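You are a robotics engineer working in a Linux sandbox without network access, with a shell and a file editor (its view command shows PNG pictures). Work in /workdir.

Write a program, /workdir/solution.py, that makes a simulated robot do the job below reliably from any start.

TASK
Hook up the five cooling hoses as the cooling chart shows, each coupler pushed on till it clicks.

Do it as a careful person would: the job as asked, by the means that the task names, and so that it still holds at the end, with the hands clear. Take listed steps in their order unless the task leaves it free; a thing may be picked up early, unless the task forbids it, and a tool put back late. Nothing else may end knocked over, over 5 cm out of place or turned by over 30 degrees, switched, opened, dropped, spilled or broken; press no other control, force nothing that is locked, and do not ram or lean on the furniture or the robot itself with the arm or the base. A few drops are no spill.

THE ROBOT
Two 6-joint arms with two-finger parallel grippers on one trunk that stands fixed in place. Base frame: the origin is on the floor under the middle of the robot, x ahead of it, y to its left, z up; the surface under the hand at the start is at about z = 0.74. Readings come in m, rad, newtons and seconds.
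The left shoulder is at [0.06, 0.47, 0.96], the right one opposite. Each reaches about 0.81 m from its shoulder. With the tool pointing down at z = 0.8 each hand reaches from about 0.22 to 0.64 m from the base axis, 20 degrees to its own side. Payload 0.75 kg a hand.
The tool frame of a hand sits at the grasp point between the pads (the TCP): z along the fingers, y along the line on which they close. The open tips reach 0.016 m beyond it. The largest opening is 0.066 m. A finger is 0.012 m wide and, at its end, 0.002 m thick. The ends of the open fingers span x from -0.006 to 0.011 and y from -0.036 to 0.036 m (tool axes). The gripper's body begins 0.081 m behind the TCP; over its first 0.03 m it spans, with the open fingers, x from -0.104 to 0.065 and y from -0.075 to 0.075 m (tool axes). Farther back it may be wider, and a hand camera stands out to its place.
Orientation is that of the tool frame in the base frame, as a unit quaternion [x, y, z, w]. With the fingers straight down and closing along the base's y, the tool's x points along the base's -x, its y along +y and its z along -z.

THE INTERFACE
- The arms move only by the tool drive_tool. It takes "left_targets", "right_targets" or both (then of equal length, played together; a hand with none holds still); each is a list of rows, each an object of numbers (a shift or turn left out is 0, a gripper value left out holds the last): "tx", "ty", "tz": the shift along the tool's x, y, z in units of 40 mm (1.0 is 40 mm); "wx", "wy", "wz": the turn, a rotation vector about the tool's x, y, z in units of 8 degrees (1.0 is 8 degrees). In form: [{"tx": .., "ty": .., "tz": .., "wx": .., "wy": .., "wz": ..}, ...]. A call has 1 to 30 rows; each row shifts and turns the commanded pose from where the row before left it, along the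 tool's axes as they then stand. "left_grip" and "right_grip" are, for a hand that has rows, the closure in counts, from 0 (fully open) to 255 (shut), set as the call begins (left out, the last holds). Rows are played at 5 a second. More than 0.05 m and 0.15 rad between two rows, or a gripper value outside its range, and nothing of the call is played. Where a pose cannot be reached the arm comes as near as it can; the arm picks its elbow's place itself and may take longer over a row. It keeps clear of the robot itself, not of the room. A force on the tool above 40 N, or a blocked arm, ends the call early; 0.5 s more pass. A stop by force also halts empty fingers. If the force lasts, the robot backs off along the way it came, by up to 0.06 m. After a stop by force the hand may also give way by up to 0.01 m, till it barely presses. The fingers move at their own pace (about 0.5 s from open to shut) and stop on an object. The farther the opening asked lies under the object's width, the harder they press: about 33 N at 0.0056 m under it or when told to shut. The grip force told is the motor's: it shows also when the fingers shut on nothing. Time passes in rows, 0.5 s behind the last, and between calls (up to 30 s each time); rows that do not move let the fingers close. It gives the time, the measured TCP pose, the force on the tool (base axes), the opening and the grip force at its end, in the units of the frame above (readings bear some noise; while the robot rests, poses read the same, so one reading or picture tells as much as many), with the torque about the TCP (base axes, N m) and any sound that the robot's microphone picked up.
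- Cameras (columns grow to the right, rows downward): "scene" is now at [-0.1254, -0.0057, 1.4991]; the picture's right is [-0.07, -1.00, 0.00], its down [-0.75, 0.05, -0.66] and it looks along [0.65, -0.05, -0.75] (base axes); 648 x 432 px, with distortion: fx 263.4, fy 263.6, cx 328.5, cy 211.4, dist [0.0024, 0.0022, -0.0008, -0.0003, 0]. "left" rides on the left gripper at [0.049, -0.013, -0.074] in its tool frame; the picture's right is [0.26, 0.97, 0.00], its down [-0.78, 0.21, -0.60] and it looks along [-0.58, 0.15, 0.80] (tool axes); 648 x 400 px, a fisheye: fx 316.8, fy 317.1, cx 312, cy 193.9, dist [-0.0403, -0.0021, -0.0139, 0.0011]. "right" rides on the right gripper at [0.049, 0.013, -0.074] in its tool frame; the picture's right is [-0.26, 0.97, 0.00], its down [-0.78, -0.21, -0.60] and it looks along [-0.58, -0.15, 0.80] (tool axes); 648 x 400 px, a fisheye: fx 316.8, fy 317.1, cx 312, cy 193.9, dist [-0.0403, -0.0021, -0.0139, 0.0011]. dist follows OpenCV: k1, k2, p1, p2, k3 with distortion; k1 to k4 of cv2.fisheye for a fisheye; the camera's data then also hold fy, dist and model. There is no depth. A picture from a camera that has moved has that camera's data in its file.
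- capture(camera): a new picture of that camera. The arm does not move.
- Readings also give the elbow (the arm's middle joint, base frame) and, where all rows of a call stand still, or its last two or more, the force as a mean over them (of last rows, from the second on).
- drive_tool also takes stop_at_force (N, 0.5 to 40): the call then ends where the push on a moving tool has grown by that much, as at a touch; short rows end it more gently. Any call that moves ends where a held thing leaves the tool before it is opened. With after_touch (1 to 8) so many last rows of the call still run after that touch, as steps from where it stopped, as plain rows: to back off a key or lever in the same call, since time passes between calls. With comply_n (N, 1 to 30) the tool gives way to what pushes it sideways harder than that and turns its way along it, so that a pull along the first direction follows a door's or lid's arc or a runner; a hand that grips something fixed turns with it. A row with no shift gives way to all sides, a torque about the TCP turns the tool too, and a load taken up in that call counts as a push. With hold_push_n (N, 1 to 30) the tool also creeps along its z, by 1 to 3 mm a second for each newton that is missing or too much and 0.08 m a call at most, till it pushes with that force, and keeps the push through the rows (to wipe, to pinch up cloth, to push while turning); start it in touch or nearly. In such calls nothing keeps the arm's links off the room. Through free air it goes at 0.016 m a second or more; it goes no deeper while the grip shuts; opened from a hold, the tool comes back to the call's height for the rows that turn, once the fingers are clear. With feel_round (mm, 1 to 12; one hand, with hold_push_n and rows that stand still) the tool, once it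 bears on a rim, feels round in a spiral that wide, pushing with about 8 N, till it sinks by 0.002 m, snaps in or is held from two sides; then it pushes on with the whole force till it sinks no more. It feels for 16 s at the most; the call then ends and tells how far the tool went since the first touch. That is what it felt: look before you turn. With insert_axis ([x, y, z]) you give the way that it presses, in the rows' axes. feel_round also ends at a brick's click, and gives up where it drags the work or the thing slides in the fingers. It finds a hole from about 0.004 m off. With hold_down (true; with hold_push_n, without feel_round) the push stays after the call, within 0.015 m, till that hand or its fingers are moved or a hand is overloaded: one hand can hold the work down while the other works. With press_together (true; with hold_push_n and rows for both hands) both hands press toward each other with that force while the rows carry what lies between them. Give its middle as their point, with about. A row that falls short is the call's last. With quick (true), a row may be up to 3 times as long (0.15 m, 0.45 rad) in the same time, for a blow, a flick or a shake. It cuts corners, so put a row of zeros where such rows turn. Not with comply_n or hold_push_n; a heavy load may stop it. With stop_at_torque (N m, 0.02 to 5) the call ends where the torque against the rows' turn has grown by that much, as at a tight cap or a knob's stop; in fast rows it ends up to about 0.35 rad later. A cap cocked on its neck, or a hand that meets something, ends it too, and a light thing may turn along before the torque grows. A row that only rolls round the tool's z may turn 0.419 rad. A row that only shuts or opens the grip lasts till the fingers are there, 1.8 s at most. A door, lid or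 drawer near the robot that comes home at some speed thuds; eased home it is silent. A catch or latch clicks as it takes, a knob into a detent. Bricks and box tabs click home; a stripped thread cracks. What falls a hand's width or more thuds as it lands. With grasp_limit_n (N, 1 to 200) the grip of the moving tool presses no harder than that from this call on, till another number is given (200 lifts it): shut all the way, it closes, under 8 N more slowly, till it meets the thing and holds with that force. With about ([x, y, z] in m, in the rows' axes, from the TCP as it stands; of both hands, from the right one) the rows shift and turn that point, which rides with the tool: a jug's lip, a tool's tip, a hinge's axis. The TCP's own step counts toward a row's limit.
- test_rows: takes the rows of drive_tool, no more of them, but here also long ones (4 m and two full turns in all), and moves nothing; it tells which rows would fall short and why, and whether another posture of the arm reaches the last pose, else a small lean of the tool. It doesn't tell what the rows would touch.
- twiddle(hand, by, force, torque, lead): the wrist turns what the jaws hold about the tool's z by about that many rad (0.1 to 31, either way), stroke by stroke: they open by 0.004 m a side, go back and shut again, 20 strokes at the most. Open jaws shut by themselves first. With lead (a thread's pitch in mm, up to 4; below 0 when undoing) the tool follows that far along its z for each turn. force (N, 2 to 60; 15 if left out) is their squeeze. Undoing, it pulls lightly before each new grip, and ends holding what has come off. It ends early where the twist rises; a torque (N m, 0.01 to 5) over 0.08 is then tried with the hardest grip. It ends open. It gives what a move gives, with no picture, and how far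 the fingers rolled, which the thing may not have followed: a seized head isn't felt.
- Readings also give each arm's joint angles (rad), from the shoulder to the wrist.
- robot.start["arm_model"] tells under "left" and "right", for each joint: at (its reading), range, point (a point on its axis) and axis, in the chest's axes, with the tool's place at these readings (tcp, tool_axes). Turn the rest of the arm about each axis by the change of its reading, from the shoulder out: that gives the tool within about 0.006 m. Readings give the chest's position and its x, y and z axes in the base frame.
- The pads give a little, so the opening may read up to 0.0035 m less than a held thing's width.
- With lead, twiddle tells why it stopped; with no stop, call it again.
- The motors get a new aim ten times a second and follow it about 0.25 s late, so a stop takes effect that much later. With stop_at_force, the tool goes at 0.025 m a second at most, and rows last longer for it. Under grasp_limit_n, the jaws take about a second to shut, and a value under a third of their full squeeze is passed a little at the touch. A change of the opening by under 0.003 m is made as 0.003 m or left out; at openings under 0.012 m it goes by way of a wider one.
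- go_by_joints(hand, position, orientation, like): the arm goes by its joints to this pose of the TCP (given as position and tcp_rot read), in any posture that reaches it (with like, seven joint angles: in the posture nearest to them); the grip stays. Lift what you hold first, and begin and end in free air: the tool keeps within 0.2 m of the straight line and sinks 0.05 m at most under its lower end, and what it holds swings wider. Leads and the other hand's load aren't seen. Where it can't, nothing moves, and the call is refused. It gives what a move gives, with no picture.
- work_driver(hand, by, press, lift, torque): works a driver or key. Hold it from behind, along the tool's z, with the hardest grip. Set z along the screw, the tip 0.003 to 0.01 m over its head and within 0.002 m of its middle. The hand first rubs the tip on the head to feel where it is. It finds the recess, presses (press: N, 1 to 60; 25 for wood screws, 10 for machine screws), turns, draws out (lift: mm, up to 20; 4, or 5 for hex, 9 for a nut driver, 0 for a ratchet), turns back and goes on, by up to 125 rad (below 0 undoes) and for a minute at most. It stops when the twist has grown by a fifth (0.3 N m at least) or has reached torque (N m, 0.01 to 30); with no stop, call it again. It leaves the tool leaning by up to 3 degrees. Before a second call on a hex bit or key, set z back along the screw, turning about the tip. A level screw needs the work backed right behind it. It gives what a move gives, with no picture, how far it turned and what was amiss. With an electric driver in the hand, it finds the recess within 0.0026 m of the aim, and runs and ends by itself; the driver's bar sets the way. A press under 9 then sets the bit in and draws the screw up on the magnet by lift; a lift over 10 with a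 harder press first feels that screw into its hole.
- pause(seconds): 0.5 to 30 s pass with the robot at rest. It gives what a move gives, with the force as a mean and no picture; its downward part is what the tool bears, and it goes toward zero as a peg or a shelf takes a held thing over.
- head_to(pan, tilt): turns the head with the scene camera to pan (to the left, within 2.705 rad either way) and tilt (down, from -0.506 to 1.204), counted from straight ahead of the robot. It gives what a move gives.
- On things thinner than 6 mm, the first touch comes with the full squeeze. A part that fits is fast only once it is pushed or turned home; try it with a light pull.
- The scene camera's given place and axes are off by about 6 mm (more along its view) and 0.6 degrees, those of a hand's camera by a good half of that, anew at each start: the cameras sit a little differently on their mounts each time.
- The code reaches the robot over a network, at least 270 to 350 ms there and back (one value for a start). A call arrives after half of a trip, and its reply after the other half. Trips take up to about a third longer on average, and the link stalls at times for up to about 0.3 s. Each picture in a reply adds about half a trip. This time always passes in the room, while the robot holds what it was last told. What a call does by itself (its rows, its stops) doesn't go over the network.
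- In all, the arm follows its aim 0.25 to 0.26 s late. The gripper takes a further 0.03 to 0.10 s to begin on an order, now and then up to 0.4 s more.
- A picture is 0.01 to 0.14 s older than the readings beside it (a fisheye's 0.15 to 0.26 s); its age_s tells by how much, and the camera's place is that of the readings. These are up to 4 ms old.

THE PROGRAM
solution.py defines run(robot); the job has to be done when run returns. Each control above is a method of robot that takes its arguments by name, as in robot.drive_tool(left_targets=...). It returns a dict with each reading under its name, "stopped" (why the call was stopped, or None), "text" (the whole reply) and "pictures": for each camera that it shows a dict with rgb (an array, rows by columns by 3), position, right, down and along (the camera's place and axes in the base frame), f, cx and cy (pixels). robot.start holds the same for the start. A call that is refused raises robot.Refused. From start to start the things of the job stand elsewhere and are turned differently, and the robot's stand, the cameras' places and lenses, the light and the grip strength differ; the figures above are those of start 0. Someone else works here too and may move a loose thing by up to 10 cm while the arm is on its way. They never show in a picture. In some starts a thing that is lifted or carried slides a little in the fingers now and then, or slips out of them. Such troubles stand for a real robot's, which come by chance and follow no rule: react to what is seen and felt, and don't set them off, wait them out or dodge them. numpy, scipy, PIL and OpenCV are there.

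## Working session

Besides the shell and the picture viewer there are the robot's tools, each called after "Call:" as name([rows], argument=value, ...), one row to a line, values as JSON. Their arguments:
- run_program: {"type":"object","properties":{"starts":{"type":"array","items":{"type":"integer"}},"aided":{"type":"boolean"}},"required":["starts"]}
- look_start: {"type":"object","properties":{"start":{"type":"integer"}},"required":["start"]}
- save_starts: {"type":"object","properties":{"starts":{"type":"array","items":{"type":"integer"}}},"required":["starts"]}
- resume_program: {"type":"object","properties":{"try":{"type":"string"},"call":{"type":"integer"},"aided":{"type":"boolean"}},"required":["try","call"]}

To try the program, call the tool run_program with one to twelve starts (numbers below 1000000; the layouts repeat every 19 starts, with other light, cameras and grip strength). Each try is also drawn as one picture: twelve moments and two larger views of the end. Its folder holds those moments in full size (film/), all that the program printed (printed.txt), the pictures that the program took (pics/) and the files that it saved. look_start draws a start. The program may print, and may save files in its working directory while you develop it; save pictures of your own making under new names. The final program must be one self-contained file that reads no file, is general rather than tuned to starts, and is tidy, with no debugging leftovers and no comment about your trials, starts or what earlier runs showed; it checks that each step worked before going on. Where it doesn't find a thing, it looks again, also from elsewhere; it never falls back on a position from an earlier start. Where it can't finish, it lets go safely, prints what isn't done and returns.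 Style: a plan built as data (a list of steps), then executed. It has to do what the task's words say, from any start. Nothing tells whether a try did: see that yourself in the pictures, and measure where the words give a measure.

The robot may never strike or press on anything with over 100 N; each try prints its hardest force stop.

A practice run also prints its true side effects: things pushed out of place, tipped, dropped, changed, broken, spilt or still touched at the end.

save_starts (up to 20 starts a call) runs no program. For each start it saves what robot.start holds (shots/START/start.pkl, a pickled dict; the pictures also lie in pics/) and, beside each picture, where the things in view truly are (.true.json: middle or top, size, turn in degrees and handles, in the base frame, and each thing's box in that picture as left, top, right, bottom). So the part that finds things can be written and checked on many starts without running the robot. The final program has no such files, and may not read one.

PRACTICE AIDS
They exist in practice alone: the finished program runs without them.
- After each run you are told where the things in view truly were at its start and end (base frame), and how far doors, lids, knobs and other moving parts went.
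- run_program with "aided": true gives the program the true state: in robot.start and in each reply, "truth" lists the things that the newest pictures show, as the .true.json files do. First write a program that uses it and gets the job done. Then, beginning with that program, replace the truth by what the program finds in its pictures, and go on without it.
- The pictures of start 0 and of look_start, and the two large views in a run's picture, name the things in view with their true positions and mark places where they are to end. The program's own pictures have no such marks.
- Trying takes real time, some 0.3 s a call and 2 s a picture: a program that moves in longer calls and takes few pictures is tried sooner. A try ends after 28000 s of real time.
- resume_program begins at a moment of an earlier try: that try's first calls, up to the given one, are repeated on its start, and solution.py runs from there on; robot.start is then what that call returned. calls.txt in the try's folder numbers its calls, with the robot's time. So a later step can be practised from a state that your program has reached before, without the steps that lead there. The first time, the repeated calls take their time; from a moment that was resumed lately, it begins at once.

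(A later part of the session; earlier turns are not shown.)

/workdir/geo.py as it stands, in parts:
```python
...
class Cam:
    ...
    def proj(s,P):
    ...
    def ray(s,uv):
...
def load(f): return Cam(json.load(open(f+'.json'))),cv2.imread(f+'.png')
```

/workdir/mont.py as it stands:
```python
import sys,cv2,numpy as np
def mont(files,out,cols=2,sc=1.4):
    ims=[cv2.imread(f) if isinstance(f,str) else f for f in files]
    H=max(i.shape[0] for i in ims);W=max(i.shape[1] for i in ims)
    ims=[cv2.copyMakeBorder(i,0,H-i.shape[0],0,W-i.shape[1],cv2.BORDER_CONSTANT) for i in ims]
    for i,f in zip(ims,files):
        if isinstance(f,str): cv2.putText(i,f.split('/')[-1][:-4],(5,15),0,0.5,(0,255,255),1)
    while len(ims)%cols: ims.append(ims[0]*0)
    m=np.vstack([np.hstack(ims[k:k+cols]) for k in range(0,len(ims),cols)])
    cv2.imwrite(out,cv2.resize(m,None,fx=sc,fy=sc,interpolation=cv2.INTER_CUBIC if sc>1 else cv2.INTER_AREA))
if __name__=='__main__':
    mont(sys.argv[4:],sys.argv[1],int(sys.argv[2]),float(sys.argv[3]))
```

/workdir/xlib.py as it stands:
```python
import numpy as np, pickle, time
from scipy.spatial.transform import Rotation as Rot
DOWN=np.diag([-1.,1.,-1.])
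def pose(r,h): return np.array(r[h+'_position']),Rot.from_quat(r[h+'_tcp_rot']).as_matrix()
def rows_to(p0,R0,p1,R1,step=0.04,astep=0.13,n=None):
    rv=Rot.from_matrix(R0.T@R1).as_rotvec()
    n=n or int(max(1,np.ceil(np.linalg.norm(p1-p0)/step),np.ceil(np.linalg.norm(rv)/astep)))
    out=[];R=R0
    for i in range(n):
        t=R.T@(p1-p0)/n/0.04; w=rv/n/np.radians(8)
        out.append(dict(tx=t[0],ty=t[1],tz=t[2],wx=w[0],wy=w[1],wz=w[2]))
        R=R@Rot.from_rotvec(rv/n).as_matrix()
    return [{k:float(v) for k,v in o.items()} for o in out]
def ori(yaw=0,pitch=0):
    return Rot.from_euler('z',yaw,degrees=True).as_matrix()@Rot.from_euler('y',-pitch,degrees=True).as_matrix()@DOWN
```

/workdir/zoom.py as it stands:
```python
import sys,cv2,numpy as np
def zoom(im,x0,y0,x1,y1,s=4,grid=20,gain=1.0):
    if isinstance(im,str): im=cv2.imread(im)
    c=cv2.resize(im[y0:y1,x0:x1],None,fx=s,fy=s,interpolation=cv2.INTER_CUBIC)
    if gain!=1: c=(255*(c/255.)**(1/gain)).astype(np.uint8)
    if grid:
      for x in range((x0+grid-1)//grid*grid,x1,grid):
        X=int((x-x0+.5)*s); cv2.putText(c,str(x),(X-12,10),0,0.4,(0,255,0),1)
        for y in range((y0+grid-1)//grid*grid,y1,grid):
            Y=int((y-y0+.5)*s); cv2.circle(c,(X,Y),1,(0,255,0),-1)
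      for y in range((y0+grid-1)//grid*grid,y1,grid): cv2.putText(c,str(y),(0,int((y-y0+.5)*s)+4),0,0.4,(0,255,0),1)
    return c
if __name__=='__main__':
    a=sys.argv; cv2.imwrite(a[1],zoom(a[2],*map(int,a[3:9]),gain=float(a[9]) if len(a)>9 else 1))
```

```bash
cd /workdir; cat > kin.py <<'E'
import numpy as np
from scipy.spatial.transform import Rotation as Rot
J=[0,1,3,4,5,6]
class Arm:
    def __init__(s,st,h):
        m=st['arm_model'][h];o=np.array(st['chest position'])
        s.at=np.array(m['at'])[J];s.pt=np.array(m['point'])[J]+o;a=np.array(m['axis'])[J];s.ax=a/np.linalg.norm(a,axis=1)[:,None]
        s.rng=np.array(m['range'])[J];s.tcp=np.array(m['tcp'])+o
        u,_,v=np.linalg.svd(np.array(m['tool_axes']).T);s.R0=u@v
    def fk(s,q):
        R=np.eye(3);t=np.zeros(3);A=[];P=[]
        Rs=Rot.from_rotvec(s.ax*(q-s.at)[:,None]).as_matrix()
        for i in range(6):
            A.append(R@s.ax[i]);P.append(R@s.pt[i]+t)
            t=t+R@(s.pt[i]-Rs[i]@s.pt[i]);R=R@Rs[i]
        p=R@s.tcp+t;A=np.array(A)
        return p,R@s.R0,np.vstack([np.cross(A,p-np.array(P)).T,A.T])
    def ik(s,p,R,q):
        q=q.copy()
        for _ in range(60):
            p1,R1,Jm=s.fk(q);e=np.r_[p-p1,Rot.from_matrix(R@R1.T).as_rotvec()]
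            if np.abs(e).max()<1e-7:break
            d=np.linalg.solve(Jm.T@Jm+1e-6*np.eye(6),Jm.T@e);q+=d*min(1,.3/np.abs(d).max())
        return q
E
cat > t2.py <<'E'
from kin import *
from xlib import *
st=pickle.load(open('shots/14/start.pkl','rb'));A=Arm(st,'right')
L=pickle.load(open('runs/005_start14/log.pkl','rb'))
np.set_printoptions(linewidth=200,suppress=True,precision=1)
q0=None
for r in L[1:]:
    if 'cmd' not in r: continue
    qr=np.array(r['right_joint angles'])[J];q=A.ik(*pose(r,'right'),qr);qc=A.ik(*r['cmd'],qr)
    if q0 is None:q0=q
    Jm=A.fk(q)[2];tau=Jm.T@np.r_[r['right_wrist_force'],r['right_wrist_torque']]
    print(r['tag'][:1],'dq',' '.join('%5.1f'%v for v in (q-q0)*1000),'| cmd-q',' '.join('%5.1f'%v for v in (qc-q)*1000),'| tau',' '.join('%5.2f'%v for v in tau), '|',(q-qr)*1000 if r['tag']=='still' else '');q0=q
print(q)
E
python t2.py
```

```text
 dq   0.0   0.0   0.0   0.0   0.0   0.0 | cmd-q  -3.3   9.3   7.9 -19.8  -4.3   8.7 | tau  0.06 -1.50 -1.30 -0.26 -0.31 -0.05 | 
 dq -23.7 496.0 -528.9  13.3  29.1 -49.4 | cmd-q  -5.1   8.1 -17.8  -3.1   5.6  -6.9 | tau -1.27  0.57  3.33  0.25  2.66  0.06 | 
s dq  -0.6   6.7 -13.0   3.4   3.4  -4.6 | cmd-q  -4.5   1.5  -4.8  -6.5   2.2  -2.3 | tau -0.98  1.26  3.75  0.38  2.68  0.03 | [ 0.1  2.1 -2.3  1.7  1.4 -3.5]
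s dq   0.4   0.2   0.5  -3.2  -1.3   2.6 | cmd-q  -5.0   1.3  -5.3  -3.3   3.5  -4.9 | tau -0.60  1.14  3.51  0.39  2.51  0.01 | [ 0.5  0.3 -1.8 -1.5  0.1 -0.9]
z dq  -0.8  -0.3  -2.8   5.7   5.7  -5.9 | cmd-q  -4.1  -1.8  -2.9  -7.5   1.1  -1.5 | tau -0.76  1.20  3.22  0.37  2.28  0.05 | 
z dq   0.0  -0.1  -3.0   0.1   5.0   0.1 | cmd-q  -4.1  -5.1  -0.3  -6.1  -0.6  -4.0 | tau -0.98  1.44  3.18  0.29  2.16  0.05 | 
z dq  -0.4   0.6  -2.3   2.3   3.3  -4.8 | cmd-q  -3.8  -9.0   1.4  -6.9  -0.5  -1.6 | tau -0.14  0.56  1.51  0.23  1.01  0.06 | 
z dq   0.2   0.8  -1.2  -1.0   2.7   2.0 | cmd-q  -3.9 -13.2   2.1  -4.5   0.1  -6.1 | tau  0.45  0.74  0.81  0.29  0.30  0.07 | 
z dq  -0.0  -0.9   1.1   0.6   3.6  -3.3 | cmd-q  -3.9 -15.5   0.3  -3.7  -0.1  -5.3 | tau  0.00  1.73  0.75  0.20 -0.10  0.06 | 
z dq  -0.4   0.3  -1.6   1.2  -0.3   0.8 | cmd-q  -3.5 -12.5   2.6  -6.4  -3.1  -3.6 | tau  0.46  0.64 -0.77  0.06 -0.90  0.04 | 
z dq   0.6  -0.1  -0.2  -2.3  -0.2   1.7 | cmd-q  -4.0  -9.1   3.3  -5.6  -6.3  -2.9 | tau -0.06 -0.03  0.19  0.04  0.24  0.03 | 
z dq  -0.6  -0.8   0.9   1.2  -2.6  -2.6 | cmd-q  -3.4  -5.0   3.0  -8.2  -7.1   2.2 | tau -1.04  1.62  3.48  0.33  2.45 -0.01 | 
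z dq   0.2   0.9  -1.8  -0.2  -3.4   0.9 | cmd-q  -3.6  -2.5   5.3  -9.5  -6.9   3.7 | tau -0.91  0.31  1.86  0.08  1.59 -0.03 | 
z dq  -0.5   1.2  -3.2   0.4  -2.9  -0.4 | cmd-q  -3.1  -0.3   8.9 -11.3  -7.4   6.6 | tau -0.05 -1.17  0.10 -0.02  0.62 -0.04 | 
z dq  -0.3  -2.1   5.7  -3.8 -10.3   5.0 | cmd-q  -2.7   5.2   3.5  -9.0  -0.3   4.0 | tau -0.29 -1.03  0.21 -0.07  0.66 -0.05 | 
z dq   0.1   5.6  -5.1   0.3   3.9  -0.9 | cmd-q  -2.9   3.1   8.9 -10.8  -7.5   7.3 | tau -0.54 -1.09  0.72 -0.02  1.14 -0.02 | 
z dq   0.1   1.9   2.7  -3.4  -5.9   6.5 | cmd-q  -3.0   4.7   6.4  -8.8  -4.8   3.2 | tau -0.27 -1.30  0.22 -0.03  0.80 -0.02 | 
z dq  -0.5   1.0   1.2  -2.2  -4.7   2.2 | cmd-q  -2.5   7.2   5.4  -8.1  -3.3   3.4 | tau  0.29 -1.87 -0.75 -0.08  0.13 -0.00 | 
z dq   0.0   5.0  -0.3  -0.2  -2.0  -0.4 | cmd-q  -2.5   5.7   5.8  -9.4  -4.4   6.2 | tau -0.44 -1.32 -0.19 -0.16  0.48 -0.02 | 
z dq  -0.1   0.2   0.7  -0.3  -0.8   0.5 | cmd-q  -2.4   1.9   5.0  -7.6  -0.4   3.3 | tau  0.24 -0.97 -0.95 -0.16 -0.45 -0.04 | 
z dq  -0.5   1.5  -2.7   1.8   3.7  -0.6 | cmd-q  -1.9  -3.1   7.5  -7.9  -1.0   1.5 | tau  0.70 -1.03 -1.40 -0.10 -0.88 -0.02 | 
z dq   0.3  -0.0   1.1  -1.4   1.0   1.0 | cmd-q  -2.1  -6.6   6.2  -5.1   1.2  -1.9 | tau  1.01 -0.46 -2.14 -0.14 -1.79 -0.03 | 
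z dq   0.0  -0.3   1.6   2.1   5.9  -2.2 | cmd-q  -2.2  -9.7   4.2  -5.7  -1.4  -2.0 | tau -0.18  0.62  0.09  0.01 -0.22  0.05 | 
z dq   0.3  -1.0   0.2   0.6   5.6   0.6 | cmd-q  -2.5 -12.1   3.6  -4.7  -3.7  -5.0 | tau -0.13  1.09  0.57  0.10  0.02  0.03 | 
y dq  -0.8  -0.5  -3.9   4.7   4.3  -5.3 | cmd-q   0.5  -5.0  -5.8  -7.4  -1.2  -1.8 | tau -0.77  2.44  3.40  0.47  1.94  0.07 | 
y dq   0.3  -0.8 -12.3  -1.2   6.6   0.6 | cmd-q   2.3   2.5  -6.9  -4.1  -1.0  -4.5 | tau -0.79  1.72  3.68  0.45  2.47  0.05 | 
y dq   0.2   8.8 -27.6   7.2  15.6  -7.2 | cmd-q   4.2   0.6   7.0  -9.2  -9.7   0.5 | tau -1.38  0.89  3.60  0.26  2.85  0.06 | 
y dq   0.2   5.7 -11.3   2.0   5.0  -3.3 | cmd-q   6.2   1.9   4.3  -9.1  -7.7   1.6 | tau -1.31  1.06  3.70  0.30  2.89  0.03 | 
y dq   0.7   3.1  -7.5   1.4   4.2  -2.0 | cmd-q   7.6   6.0  -2.4  -8.4  -4.7   1.3 | tau -1.80  1.20  3.79  0.18  2.98  0.03 | 
y dq   0.5   0.1   0.3  -1.3  -4.6   2.3 | cmd-q   5.0  -1.2  11.6  -9.2  -7.3   1.3 | tau  0.03 -0.53  0.59  0.06  0.82  0.03 | 
y dq   0.2   2.6   3.5   1.1  -5.3  -1.9 | cmd-q   2.7 -10.9  22.1 -12.4  -9.0   5.4 | tau  0.53 -0.89 -1.97 -0.12 -1.38  0.04 | 
y dq   0.4  -1.6  16.5  -4.5  -9.4   4.0 | cmd-q   0.2 -16.1  19.3 -10.0  -6.5   3.5 | tau  1.16 -1.21 -2.96 -0.13 -2.14  0.05 | 
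y dq  -0.6   0.8  14.8  -1.1  -5.8  -1.5 | cmd-q  -1.3 -23.7  17.9 -10.9  -7.5   7.2 | tau  1.77 -0.44 -3.28 -0.08 -2.78 -0.05 | 
y dq   0.1  -1.1  12.4  -1.1  -5.7   0.3 | cmd-q  -3.6 -29.2  18.8 -11.9  -8.5   8.9 | tau  1.76  0.07 -3.38 -0.12 -3.04 -0.08 | 
y dq  -0.2  -4.8  10.8  -2.2  -5.3   3.6 | cmd-q  -5.6 -30.9  21.0 -11.8  -9.9   7.3 | tau  1.62  0.04 -3.37 -0.10 -2.98 -0.03 | 
y dq  -1.5  -6.2  12.1  -0.9  -8.1   0.1 | cmd-q  -6.2 -31.1  21.7 -13.0  -8.3   9.2 | tau  1.68 -0.03 -3.64 -0.15 -3.17 -0.04 | 
y dq  -2.1  -8.3  15.2  -2.3  -7.0   2.3 | cmd-q  -6.3 -29.2  19.1 -12.8  -7.8   8.8 | tau  2.18  0.11 -3.55 -0.01 -3.14 -0.06 | 
y dq  -2.2  -8.5  16.7  -2.8  -8.1   3.1 | cmd-q  -6.3 -26.9  14.9 -12.0  -6.0   7.5 | tau  1.71 -0.05 -3.68 -0.13 -3.11 -0.02 | 
y dq  -2.5  -9.1  17.3  -4.3 -10.7   4.2 | cmd-q  -6.1 -23.9   9.9  -9.8  -1.7   5.2 | tau  2.14 -0.11 -3.74 -0.10 -3.15 -0.05 | 
y dq  -0.2  -0.5   0.7  -0.3   5.9  -1.4 | cmd-q  -3.7 -17.3  -3.1  -7.4  -1.2   4.7 | tau  0.18  1.96  1.13  0.22  0.09 -0.06 | 
y dq  -0.4  -1.9  -3.6   0.4   3.0   1.6 | cmd-q  -1.0  -9.2 -11.9  -5.8   2.2   1.3 | tau -0.78  2.77  2.79  0.25  1.23 -0.06 | 
y dq   0.2  -0.0 -20.1   3.1   9.9   0.1 | cmd-q   1.0  -2.9  -4.5  -6.8  -1.2  -0.7 | tau -0.94  1.87  3.28  0.33  2.03  0.02 | 
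y dq   0.1   1.8 -18.9   4.3   9.0  -3.9 | cmd-q   3.0   1.7   1.6  -9.0  -3.7   1.2 | tau -1.20  0.88  3.64  0.25  2.77  0.01 | 
y dq   0.5   6.3 -13.7   1.6   8.9  -2.1 | cmd-q   4.7   2.0   2.2  -8.5  -6.0   1.3 | tau -1.89  0.24  3.10  0.08  2.65  0.06 | 
x dq   0.4   2.7  -6.8   1.5   3.8  -2.1 | cmd-q   1.4   4.2  -0.8  -7.4  -6.9  -2.6 | tau -1.62  0.81  2.73  0.08  2.16  0.05 | 
x dq  -0.5   0.4  -2.2   3.1  -3.2  -5.9 | cmd-q  -0.9   8.8  -8.5  -7.9  -0.7  -2.7 | tau -0.83  0.95  3.65  0.38  2.77  0.04 | 
x dq   0.3   8.1 -15.6   2.3   7.4  -8.4 | cmd-q  -4.0   5.7  -3.1  -7.6  -5.0  -0.4 | tau -1.67  0.77  3.61  0.17  2.92  0.04 | 
x dq   0.0   4.3  -7.2   1.3   2.0  -3.8 | cmd-q  -6.9   6.5  -6.2  -6.3  -3.9  -2.7 | tau -0.40  1.51  4.09  0.52  2.91  0.02 | 
x dq  -1.6   4.1  -8.1   2.8   1.0  -4.2 | cmd-q  -8.1   7.7  -8.5  -6.5  -1.7  -4.6 | tau -1.37  1.61  4.19  0.35  3.07  0.07 | 
x dq  -0.2   1.6  -2.9   0.5   1.0  -1.0 | cmd-q  -5.1   0.8   4.8  -9.6  -5.9   2.5 | tau -0.18 -0.34  0.90  0.04  1.00 -0.04 | 
x dq  -0.8  -1.5   6.8  -0.6  -7.3   0.3 | cmd-q  -1.4  -2.9   8.3 -11.6  -1.8   8.2 | tau  1.22 -1.42 -2.30 -0.11 -1.48 -0.05 | 
x dq  -0.3   0.6   6.0  -2.4  -0.6   6.7 | cmd-q   1.7  -8.5  12.4 -11.7  -4.2   7.6 | tau  0.60 -1.60 -3.02 -0.36 -1.94 -0.05 | 
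x dq   1.0   2.1   2.2  -3.9   0.8   5.9 | cmd-q   3.6 -15.7  20.2 -10.4  -8.0   7.8 | tau  0.50 -1.00 -2.44 -0.25 -1.68 -0.02 | 
x dq   0.5  -0.4  14.3  -3.7  -4.5   8.6 | cmd-q   5.9 -20.2  15.8  -9.3  -6.3   5.3 | tau  1.08  0.01 -2.89 -0.18 -2.51 -0.08 | 
x dq   2.2  -2.1   9.8  -0.3  -5.3   3.2 | cmd-q   6.7 -22.9  15.6 -11.5  -3.9   8.1 | tau  0.53 -0.26 -2.60 -0.29 -2.13 -0.05 | 
x dq   3.1   0.1   9.0  -2.2   0.3   6.1 | cmd-q   6.5 -27.8  16.2 -11.8  -6.9   8.0 | tau  0.77  0.25 -3.39 -0.33 -2.97 -0.06 | 
x dq   2.6  -4.9  10.7  -5.0  -4.4   7.6 | cmd-q   6.8 -27.6  14.9  -9.3  -5.2   6.3 | tau  0.75  0.09 -3.59 -0.37 -3.07 -0.04 | 
x dq   3.2  -4.1   6.4  -1.5  -0.6   4.7 | cmd-q   6.5 -28.1  17.8 -10.3  -7.2   7.6 | tau  1.15  0.33 -3.33 -0.25 -2.99 -0.06 | 
x dq   3.7  -2.3   4.9  -1.8  -0.6   5.4 | cmd-q   5.8 -30.4  22.0 -11.0  -9.1   8.2 | tau  1.32  0.39 -3.39 -0.20 -3.07 -0.06 | 
x dq   0.4  -0.7   0.3   0.1   0.5   0.1 | cmd-q   2.5 -25.2  12.6  -8.6  -7.1   2.1 | tau  1.13  0.79 -1.42  0.08 -1.63  0.01 | 
x dq  -0.5  -3.0   4.2   0.6  -3.6  -1.8 | cmd-q   0.0 -17.5  -0.9  -6.7  -1.0  -2.1 | tau  0.17  2.18  0.53  0.21 -0.49  0.04 | 
x dq   0.3   1.1  -9.2   1.9   4.2  -5.6 | cmd-q  -3.2 -14.0  -1.1  -6.1  -2.5  -2.5 | tau -0.65  2.01  2.49  0.34  1.30  0.06 | 
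x dq   0.2  -1.6 -12.0   2.6   4.9  -5.3 | cmd-q  -6.3  -7.6   1.4  -6.2  -4.7  -3.2 | tau -0.24  1.76  3.24  0.51  1.96  0.05 | 
x dq  -2.6  -0.4  -7.0   0.7  -0.3  -6.5 | cmd-q  -6.7  -2.4  -1.3  -4.4  -1.5  -2.7 | tau -0.81  0.97  3.21  0.31  2.35  0.05 | 
[ 0.9  0.9  1.  -0.5  0.9  1.2]
```

```bash
cd /workdir; python zoom.py v/a.png runs/005_start14/pics/007_right.png 0 0 648 400 2 0 1.3
```

```text
(no output)
```

View /workdir/v/a.png

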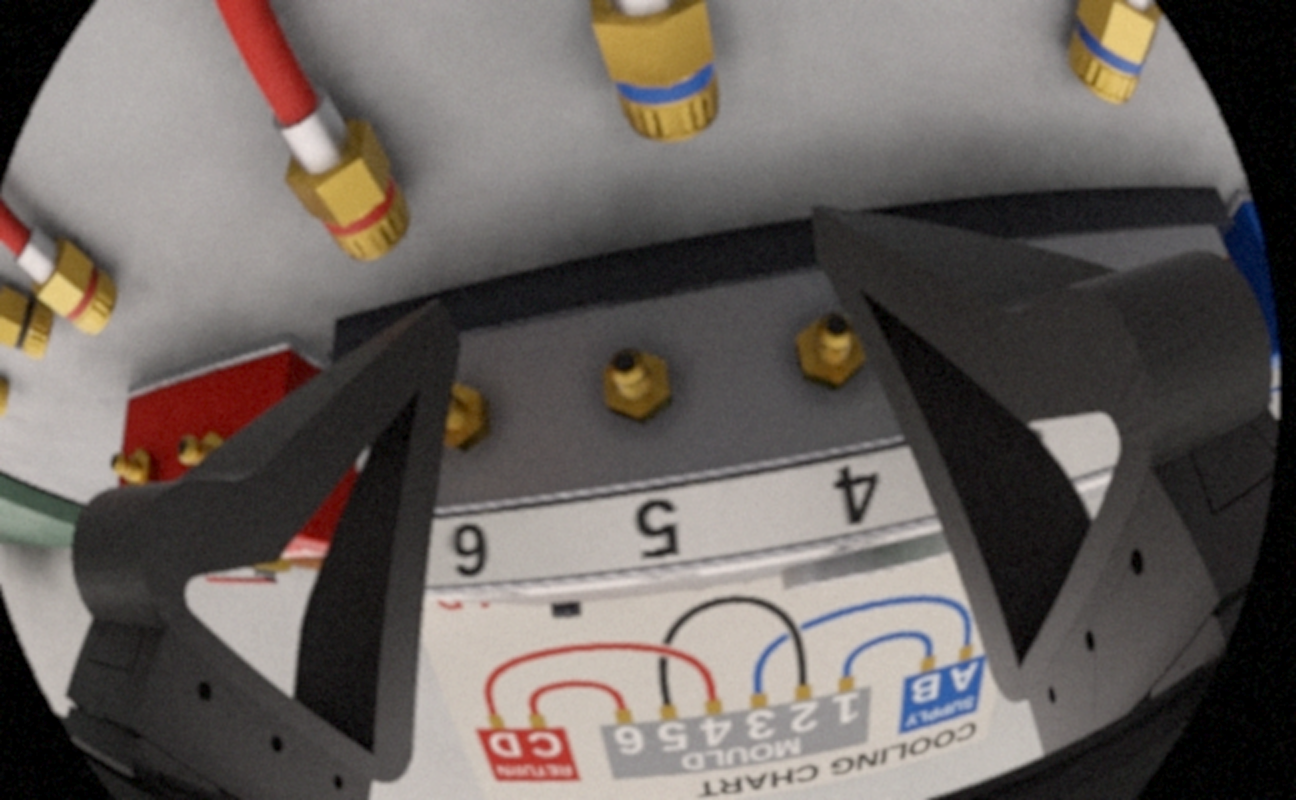

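```bash
cd /workdir; cat > t3.py <<'E'
from geo import *
import pickle
L=[r for r in pickle.load(open('runs/005_start14/log.pkl','rb')) if r.get('pictures')]
T=np.array([.538,-.024,.7842])
d0=L[0]['pictures']['right'];g0=cv2.cvtColor(d0['rgb'],7).astype(np.float32)
pts=np.array([[312,181],[417,162],[329,264]],np.float32);P3=np.array([T,T+[0,.05,0],[.5587,-.024,.82]])
c0=Cam(d0)
# points that fit the first view
P=c0.p+c0.ray(pts)*np.linalg.norm(P3-c0.p,axis=1)[:,None]
prev=pts.copy()
for i,r in enumerate(L):
    d=r['pictures']['right'];g=cv2.cvtColor(d['rgb'],7);c=Cam(d)
    pr=c.proj(P).astype(np.float32)
    q,s,e=cv2.calcOpticalFlowPyrLK(g0.astype(np.uint8),g,pts,pr.copy(),winSize=(15,15),maxLevel=1,flags=cv2.OPTFLOW_USE_INITIAL_FLOW)
    if i%2==0: print(i,np.round(pr[0]-pts[0],1),np.round((q-pr)[[0,2]].ravel(),1))
E
python t3.py
cat > x4.py <<'E'
def run(robot):
    log=[]
    st=robot.start
    cmd={h:pose(st,h) for h in ('left','right')}
    def go(h,p,R,tag='',n=None,step=.04,**kw):
        p=np.array(p,float)
        r=robot.drive_tool(**{h+'_targets':rows_to(*cmd[h],p,R,n=n,step=step)},**kw)
        cmd[h]=(p,R)
        pm,Rm=pose(r,h)
        r['cmd']=(p,R); r['tag']=tag
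        print(tag,'t',r['time_s'],'cmd',np.round(p*1000,1),'err',np.round((pm-p)*1000,1),np.round(np.degrees(Rot.from_matrix(Rm@R.T).as_rotvec()),1),r[h+'_wrist_force'],r[h+'_finger_gap'],r[h+'_gripper_force'],r['stopped'] or '',[l for l in r['text'].split('\n') if 'sound' in l or 'click' in l])
        log.append(r); return r
    def cap(c):
        r=robot.capture(camera=c); log.append(r)
        print('   ',[(t['centre'],t['yaw'],t['tilt']) for t in r['truth'] if t['name']=='red hose coupler' and t['centre'][1]<0.1]); return r
    go('left',[0.3,0.5,1.05],ori())
    go('right',[0.42,-0.18,0.9],ori(-8,30))
    R=ori(-8,30)
    go('right',[.455,-.172,.785],R,right_grip=100); cap('right')
    go('right',[.468,-.172,.77],R); cap('right')
    go('right',[.468,-.172,.75],R); cap('right')
    go('right',[.468,-.172,.75],R,right_grip=255); cap('right')
    go('right',[.46,-.172,.79],R); cap('right')
    R=ori(0,30)
    go('right',[.46,-.172,.79],R); cap('right')
    go('right',[.48,-.172,.785],R); cap('right'); cap('scene')
    pickle.dump(log,open('log.pkl','wb'))
E
cat xlib.py x4.py > solution.py
```

```text
0 [0. 0.] [0. 0. 0. 0.]
2 [ 1.4 -2.5] [ 0.2 -0.1  0.   0. ]
4 [ 3.6 -2.6] [ 0.4 -0.1  0.   0.1]
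6 [ 3.7 -3.5] [ 0.6 -0.2  0.5  0.1]
8 [ 2.3 -5. ] [0.5 0.  0.2 0.3]
10 [-2.6 -6.7] [0.6 0.2 0.2 0.3]
12 [-3.4 -2.9] [0.7 0.8 0.5 0.3]
14 [-3.6  1.1] [-0.3  0.3 -0.3  0.3]
16 [-1.4  8. ] [ 0.1  0.5 -0.2  0.3]
18 [1.5 8.9] [-0.4  0.8 -0.9  0.4]
20 [ 6.7 10.5] [-0.8  0.6 -0.8  0.5]
22 [-0.9 -1.7] [ 1.2  0.1  0.8 -0.1]
24 [-10.3  -8.9] [ 1.3 -0.3  1.  -0.1]
26 [-15.8  -9. ] [ 1.7  0.1  1.3 -0. ]
28 [-7.9  5.9] [ 0.9  0.   0.6 -0.2]
30 [ 5.5 24.9] [-0.8  0.1 -0.8 -0.2]
32 [13.4 23.9] [-2.4  1.5 -2.4  1. ]
34 [21.9 22.8] [-2.1  0.7 -1.9  0.3]
36 [29.4 20. ] [-2.3  1.7 -1.8  1.3]
38 [17.9  0.4] [-1.1  1.2 -1.   1.1]
40 [  6.  -11.1] [0.8 1.  0.8 0.9]
42 [  2. -12.] [0.6 1.4 0.4 1. ]
44 [ -4.1 -11.5] [1.2 1.2 0.9 1.1]
46 [ -7.1 -12.3] [1.5 1.5 1.4 1.2]
48 [-0.9 -5. ] [1.4 1.5 0.9 1.3]
50 [10.2  8.6] [ 0.1  1.5 -0.1  0.9]
52 [16.4 22.5] [-1.4  0.2 -1.4  0.3]
54 [18.  24.9] [-2.7  0.  -2.6 -0.3]
56 [16.4 25.6] [-1.9 -0.6 -1.7 -0.4]
58 [11.6 20.1] [-0.9 -0.6 -1.1 -0.5]
60 [-1.7  1.8] [0.9 0.9 0.5 0.5]
```

Call:
run_program(starts=[14], aided=true)

```text
start 14: the program ran to its end; ended at 18 s after 17 calls; force stops 0; side effects: none; picture: runs/006_start14/film.png
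truly, at the start (base frame, m): blue hose middle [0.373, 0.421, 0.746]; blue hose coupler middle [0.5, 0.418, 0.75], turned -117.0 degrees; blue hose coupler middle [0.451, 0.322, 0.75], turned -117.0 degrees; blue hose middle [0.356, 0.048, 0.746]; blue hose coupler middle [0.469, 0.105, 0.75], turned -89.0 degrees; blue hose coupler middle [0.472, -0.003, 0.75], turned -89.0 degrees; black hose middle [0.367, -0.308, 0.746]; black hose coupler middle [0.468, -0.233, 0.75], turned -79.0 degrees; black hose coupler middle [0.489, -0.339, 0.75], turned -79.0 degrees; red hose middle [0.332, 0.205, 0.746]; red hose coupler middle [0.44, 0.27, 0.75], turned -84.0 degrees; red hose coupler middle [0.451, 0.163, 0.75], turned -84.0 degrees; red hose middle [0.365, -0.113, 0.746]; red hose coupler middle [0.485, -0.075, 0.75], turned -98.0 degrees; red hose coupler middle [0.471, -0.182, 0.75], turned -98.0 degrees
truly, at the end (base frame, m): blue hose middle [0.373, 0.421, 0.746]; blue hose coupler middle [0.5, 0.418, 0.75], turned -117.0 degrees; blue hose coupler middle [0.451, 0.322, 0.75], turned -117.0 degrees; blue hose middle [0.356, 0.048, 0.746]; blue hose coupler middle [0.469, 0.105, 0.75], turned -89.0 degrees; blue hose coupler middle [0.472, -0.003, 0.75], turned -89.0 degrees; black hose middle [0.367, -0.308, 0.746]; black hose coupler middle [0.468, -0.233, 0.75], turned -79.0 degrees; black hose coupler middle [0.489, -0.339, 0.75], turned -79.0 degrees; red hose middle [0.332, 0.205, 0.746]; red hose coupler middle [0.44, 0.27, 0.75], turned -84.0 degrees; red hose coupler middle [0.451, 0.163, 0.75], turned -84.0 degrees; red hose middle [0.373, -0.111, 0.746]; red hose coupler middle [0.485, -0.075, 0.75], turned -98.0 degrees; red hose coupler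 middle [0.489, -0.16, 0.75], turned -92.0 degrees; cooling chart middle [0.853, -0.023, 0.873], turned -94.0 degrees
 t 2.5 cmd [ 300.  500. 1050.] err [ 2.1 -0.2 -2.3] [-0.9  0.3  0. ] [5.4, -0.3, 2.8] 0.066 0.0  []
 t 4.7 cmd [ 420. -180.  900.] err [-2.5  4.6  6.2] [ 1.   0.3 -0.2] [0.9, 1.0, 3.0] 0.066 0.0  []
 t 6.5 cmd [ 455. -172.  785.] err [-5.1  0.9  0.9] [0.3 0.5 0.4] [-5.5, -6.1, 4.2] 0.04 0.0  []
    [([0.485, -0.075, 0.75], -98.0, 90), ([0.471, -0.182, 0.75], -98.0, 90)]
 t 8.1 cmd [ 468. -172.  770.] err [-3.8  3.4  3. ] [0.6 0.1 0.1] [-8.1, -5.0, 5.7] 0.04 0.4  []
    [([0.485, -0.075, 0.75], -98.0, 90), ([0.474, -0.181, 0.75], -98.0, 90)]
 t 9.7 cmd [ 468. -172.  750.] err [ 3.3  7.2 22.6] [ 1.  -1.7  0.6] [-11.5, -7.5, 24.0] 0.0408 2.0  []
    [([0.485, -0.075, 0.75], -98.0, 90), ([0.482, -0.177, 0.749], -98.0, 90)]
 t 11.4 cmd [ 468. -172.  750.] err [ 9.7  3.3 22. ] [ 1.3 -1.9 -0.3] [-7.3, -7.2, 20.8] 0.0 21.3  []
    [([0.485, -0.075, 0.75], -98.0, 90), ([0.491, -0.161, 0.749], -97.0, 91)]
 t 13.2 cmd [ 460. -172.  790.] err [ 1.3 -1.  -8. ] [ 0.1  0.6 -0.8] [7.3, 5.3, -5.7] 0.0 21.0  []
    [([0.485, -0.075, 0.75], -98.0, 90), ([0.489, -0.16, 0.75], -92.0, 90)]
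 t 15.0 cmd [ 460. -172.  790.] err [-2.6  2.9 -6.9] [ 0.1  0.8 -0.2] [5.6, 7.6, -5.6] 0.0 20.7  []
    [([0.485, -0.075, 0.75], -98.0, 90), ([0.489, -0.16, 0.75], -92.0, 90)]
 t 16.5 cmd [ 480. -172.  785.] err [-4.9  1.7  1. ] [ 0.4  0.6 -0.1] [-7.2, -6.4, 2.6] 0.0 20.7  []
    [([0.485, -0.075, 0.75], -98.0, 90), ([0.489, -0.16, 0.75], -92.0, 90)]
    [([0.485, -0.075, 0.75], -98.0, 90), ([0.489, -0.16, 0.75], -92.0, 90)]
```

```bash
cd /workdir; python mont.py v/a.png 2 1.0 $(ls runs/006_start14/pics/*right.png | tail -7 | head -4)
```

```text
(no output)
```

View /workdir/v/a.png

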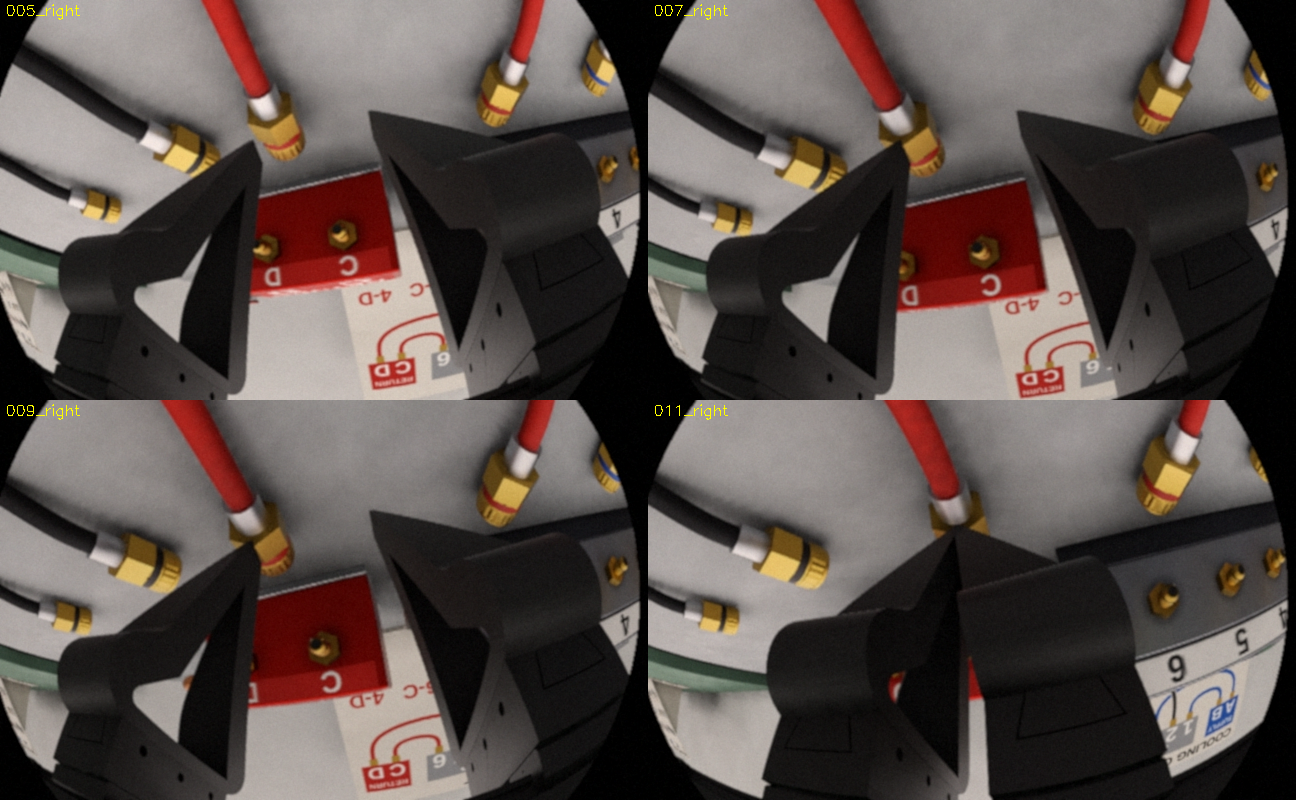

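```bash
cd /workdir; python - <<'E'
s=open('x4.py').read()
s=s.replace("go('right',[.455,-.172,.785],R,right_grip=100); cap('right')","go('right',[.455,-.182,.785],R,right_grip=100); cap('right')")
s=s.replace("[.468,-.172,.77]","[.468,-.184,.77]").replace("[.468,-.172,.75]","[.470,-.184,.748]")
s=s.replace("[.46,-.172,.79]","[.46,-.175,.79]").replace("[.48,-.172,.785]","[.48,-.175,.785]")
s=s.replace("    pickle.dump","    go('right',[.495,-.175,.785],R); cap('right')\n    pickle.dump")
open('x4.py','w').write(s)
E
cat xlib.py x4.py > solution.py
```

```text
(no output)
```

Call:
run_program(starts=[14], aided=true)

```text
start 14: the program ran to its end; ended at 20 s after 19 calls; force stops 0; side effects: cw end4b is still touched; picture: runs/007_start14/film.png
truly, at the start (base frame, m): blue hose middle [0.373, 0.421, 0.746]; blue hose coupler middle [0.5, 0.418, 0.75], turned -117.0 degrees; blue hose coupler middle [0.451, 0.322, 0.75], turned -117.0 degrees; blue hose middle [0.356, 0.048, 0.746]; blue hose coupler middle [0.469, 0.105, 0.75], turned -89.0 degrees; blue hose coupler middle [0.472, -0.003, 0.75], turned -89.0 degrees; black hose middle [0.367, -0.308, 0.746]; black hose coupler middle [0.468, -0.233, 0.75], turned -79.0 degrees; black hose coupler middle [0.489, -0.339, 0.75], turned -79.0 degrees; red hose middle [0.332, 0.205, 0.746]; red hose coupler middle [0.44, 0.27, 0.75], turned -84.0 degrees; red hose coupler middle [0.451, 0.163, 0.75], turned -84.0 degrees; red hose middle [0.365, -0.113, 0.746]; red hose coupler middle [0.485, -0.075, 0.75], turned -98.0 degrees; red hose coupler middle [0.471, -0.182, 0.75], turned -98.0 degrees
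truly, at the end (base frame, m): blue hose middle [0.373, 0.421, 0.746]; blue hose coupler middle [0.5, 0.418, 0.75], turned -117.0 degrees; blue hose coupler middle [0.451, 0.322, 0.75], turned -117.0 degrees; blue hose middle [0.356, 0.048, 0.746]; blue hose coupler middle [0.469, 0.105, 0.75], turned -89.0 degrees; blue hose coupler middle [0.472, -0.003, 0.75], turned -89.0 degrees; black hose middle [0.367, -0.308, 0.746]; black hose coupler middle [0.468, -0.233, 0.75], turned -79.0 degrees; black hose coupler middle [0.489, -0.339, 0.75], turned -79.0 degrees; red hose middle [0.332, 0.205, 0.746]; red hose coupler middle [0.44, 0.27, 0.75], turned -84.0 degrees; red hose coupler middle [0.451, 0.163, 0.75], turned -84.0 degrees; red hose middle [0.377, -0.12, 0.754]; red hose coupler middle [0.485, -0.075, 0.75], turned -98.0 degrees; red hose coupler middle [0.496, -0.164, 0.778], turned -86.0 degrees; cooling chart middle [0.853, -0.023, 0.873], turned -94.0 degrees
 t 2.5 cmd [ 300.  500. 1050.] err [ 2.1 -0.2 -2.3] [-0.9  0.3  0. ] [5.4, -0.3, 2.8] 0.066 0.0  []
 t 4.7 cmd [ 420. -180.  900.] err [-2.5  4.6  6.2] [ 1.   0.3 -0.2] [0.9, 1.0, 3.0] 0.066 0.0  []
 t 6.5 cmd [ 455. -182.  785.] err [-4.7  1.4  1. ] [0.2 0.4 0.2] [-5.7, -5.9, 4.1] 0.04 0.0  []
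    [([0.485, -0.075, 0.75], -98.0, 90), ([0.471, -0.182, 0.75], -98.0, 90)]
 t 8.1 cmd [ 468. -184.  770.] err [-3.8  1.7  0.6] [ 0.4  0.4 -0.2] [-7.2, -4.5, 3.1] 0.04 0.0  []
    [([0.485, -0.075, 0.75], -98.0, 90), ([0.471, -0.182, 0.75], -98.0, 90)]
 t 9.7 cmd [ 470. -184.  748.] err [-4.1  3.   8.3] [0.3 0.  0.2] [-15.0, -11.1, 16.9] 0.039 0.1  []
    [([0.485, -0.075, 0.75], -98.0, 90), ([0.472, -0.18, 0.75], -96.0, 90)]
 t 11.4 cmd [ 470. -184.  748.] err [-2.7  8.5  8.1] [ 1.2 -0.3  0.6] [-6.7, -2.9, 10.6] 0.0206 33.1  []
    [([0.485, -0.075, 0.75], -98.0, 90), ([0.473, -0.167, 0.75], -93.0, 90)]
 t 13.2 cmd [ 460. -175.  790.] err [ 1.8 -1.9 -8.8] [ 0.3  0.7 -0.5] [7.4, 5.3, -6.3] 0.0206 32.8  []
    [([0.485, -0.075, 0.75], -98.0, 90), ([0.468, -0.17, 0.774], -94.0, 89)]
 t 15.2 cmd [ 460. -175.  790.] err [-2.9  2.4 -7.8] [ 0.   0.7 -0.1] [5.7, 7.6, -6.3] 0.0206 32.5  []
    [([0.485, -0.075, 0.75], -98.0, 90), ([0.463, -0.164, 0.775], -86.0, 89)]
 t 16.8 cmd [ 480. -175.  785.] err [-4.5  1.3  0.2] [ 0.4  0.3 -0. ] [-7.1, -5.9, 1.3] 0.0206 32.6  []
    [([0.485, -0.075, 0.75], -98.0, 90), ([0.481, -0.165, 0.778], -86.0, 89)]
    [([0.485, -0.075, 0.75], -98.0, 90), ([0.481, -0.165, 0.778], -86.0, 89)]
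 t 18.9 cmd [ 495. -175.  785.] err [-5.2  2.   0. ] [0.4 0.5 0.1] [-7.5, -5.4, 2.1] 0.0206 33.1  []
    [([0.485, -0.075, 0.75], -98.0, 90), ([0.496, -0.164, 0.778], -86.0, 89)]
```

```bash
cd /workdir; python mont.py v/a.png 2 1.3 $(ls runs/007_start14/pics/*right.png | tail -7 | sed 4d)
```

```text
(no output)
```

View /workdir/v/a.png

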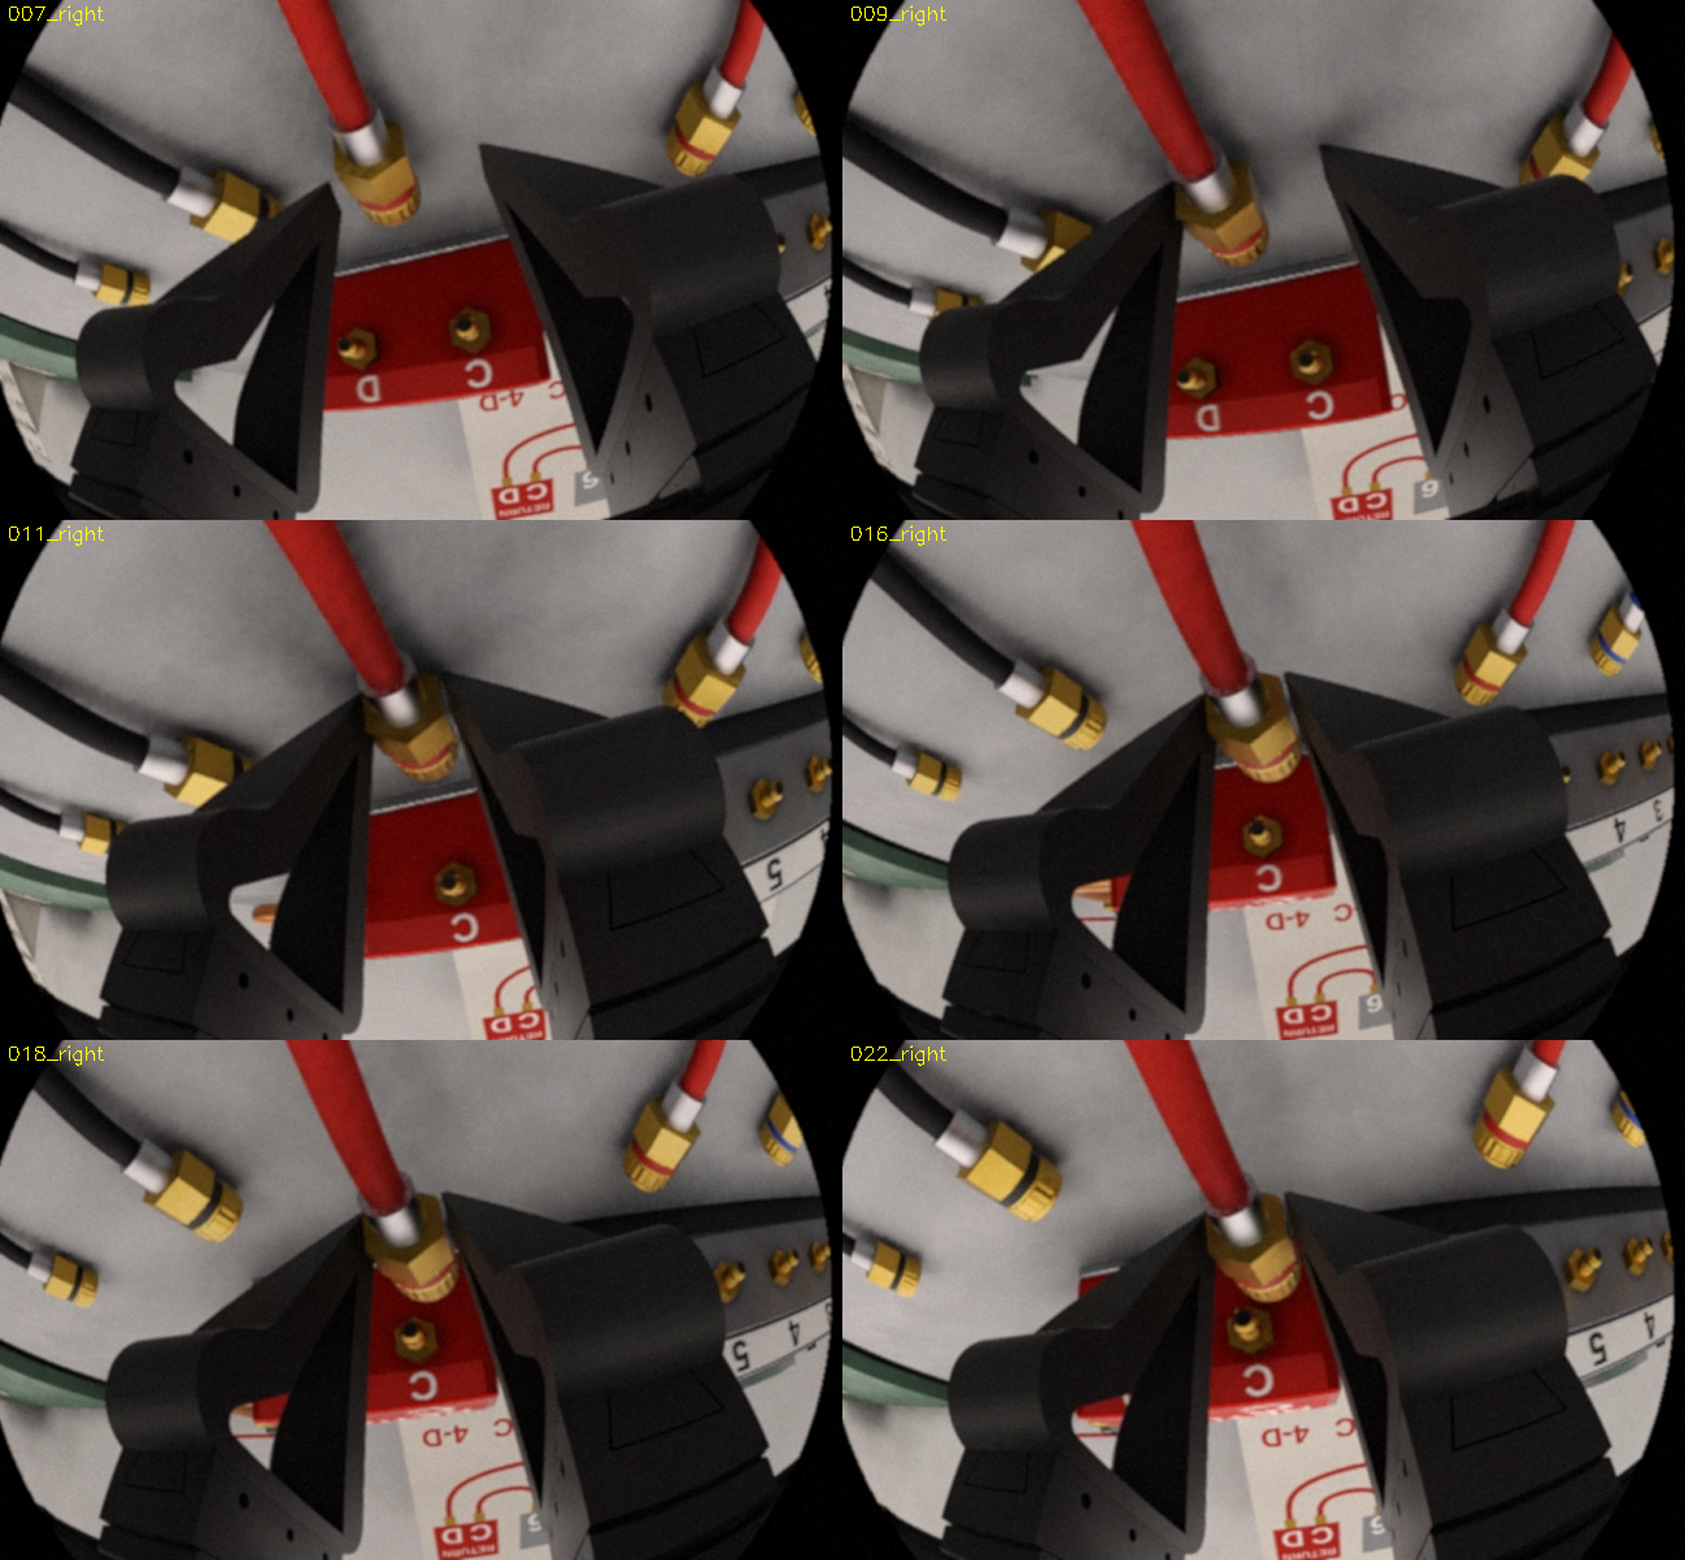

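```bash
cd /workdir; cat > x5.py <<'E'
def run(robot):
    log=[]
    st=robot.start
    cmd={'right':(np.array([.48,-.175,.785]),ori(0,30))}
    def go(h,p,R,tag='',n=None,step=.04,**kw):
        p=np.array(p,float)
        r=robot.drive_tool(**{h+'_targets':rows_to(*cmd[h],p,R,n=n,step=step)},**kw)
        cmd[h]=(p,R)
        pm,Rm=pose(r,h)
        r['cmd']=(p,R); r['tag']=tag
        print(tag,'t',r['time_s'],'cmd',np.round(p*1000,1),'pos',np.round((pm)*1000,1),r[h+'_wrist_force'],r[h+'_finger_gap'],r['stopped'] or '',{k:v for k,v in r.items() if k not in st and k not in('cmd','tag') and 'allow' not in k},[(t['centre'],t['yaw'],t['tilt']) for t in r['truth'] if t['name']=='red hose coupler' and t['centre'][1]<-0.12] if 'truth' in r else '')
        log.append(r); return r
    def cap(c):
        r=robot.capture(camera=c); log.append(r)
        T=[t for t in r['truth'] if t['name']=='red hose coupler' and t['centre'][1]<-0.12][0]
        print('   ',T['centre'],T['yaw'],T['tilt']); return np.array(T['centre'])
    R=ori(-4,30)
    p=np.array([.47,-.185,.792]); go('right',p,R)
    for x in (.485,.492,.5,.506):
        p[0]=x; go('right',p,R); c=cap('right')
        p[1:]+=.8*(np.array([-.174,.785])-c[1:])
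    for i in range(12):
        p[0]+=.004; r=go('right',p,R)
        if i%2: cap('right')
        if r['stopped']: break
    print(r['text'])
    go('right',p,R,right_grip=120);cap('right')
    go('right',p+[-.03,0,.06],R);cap('right');cap('scene')
    pickle.dump(log,open('log.pkl','wb'))
E
cat xlib.py x5.py > solution.py; cat runs/007_start14/calls.txt | tail -5
```

```text
15 16.8 s drive_tool
16 17.1 s capture
17 17.6 s capture
18 18.9 s drive_tool
19 19.2 s capture
```

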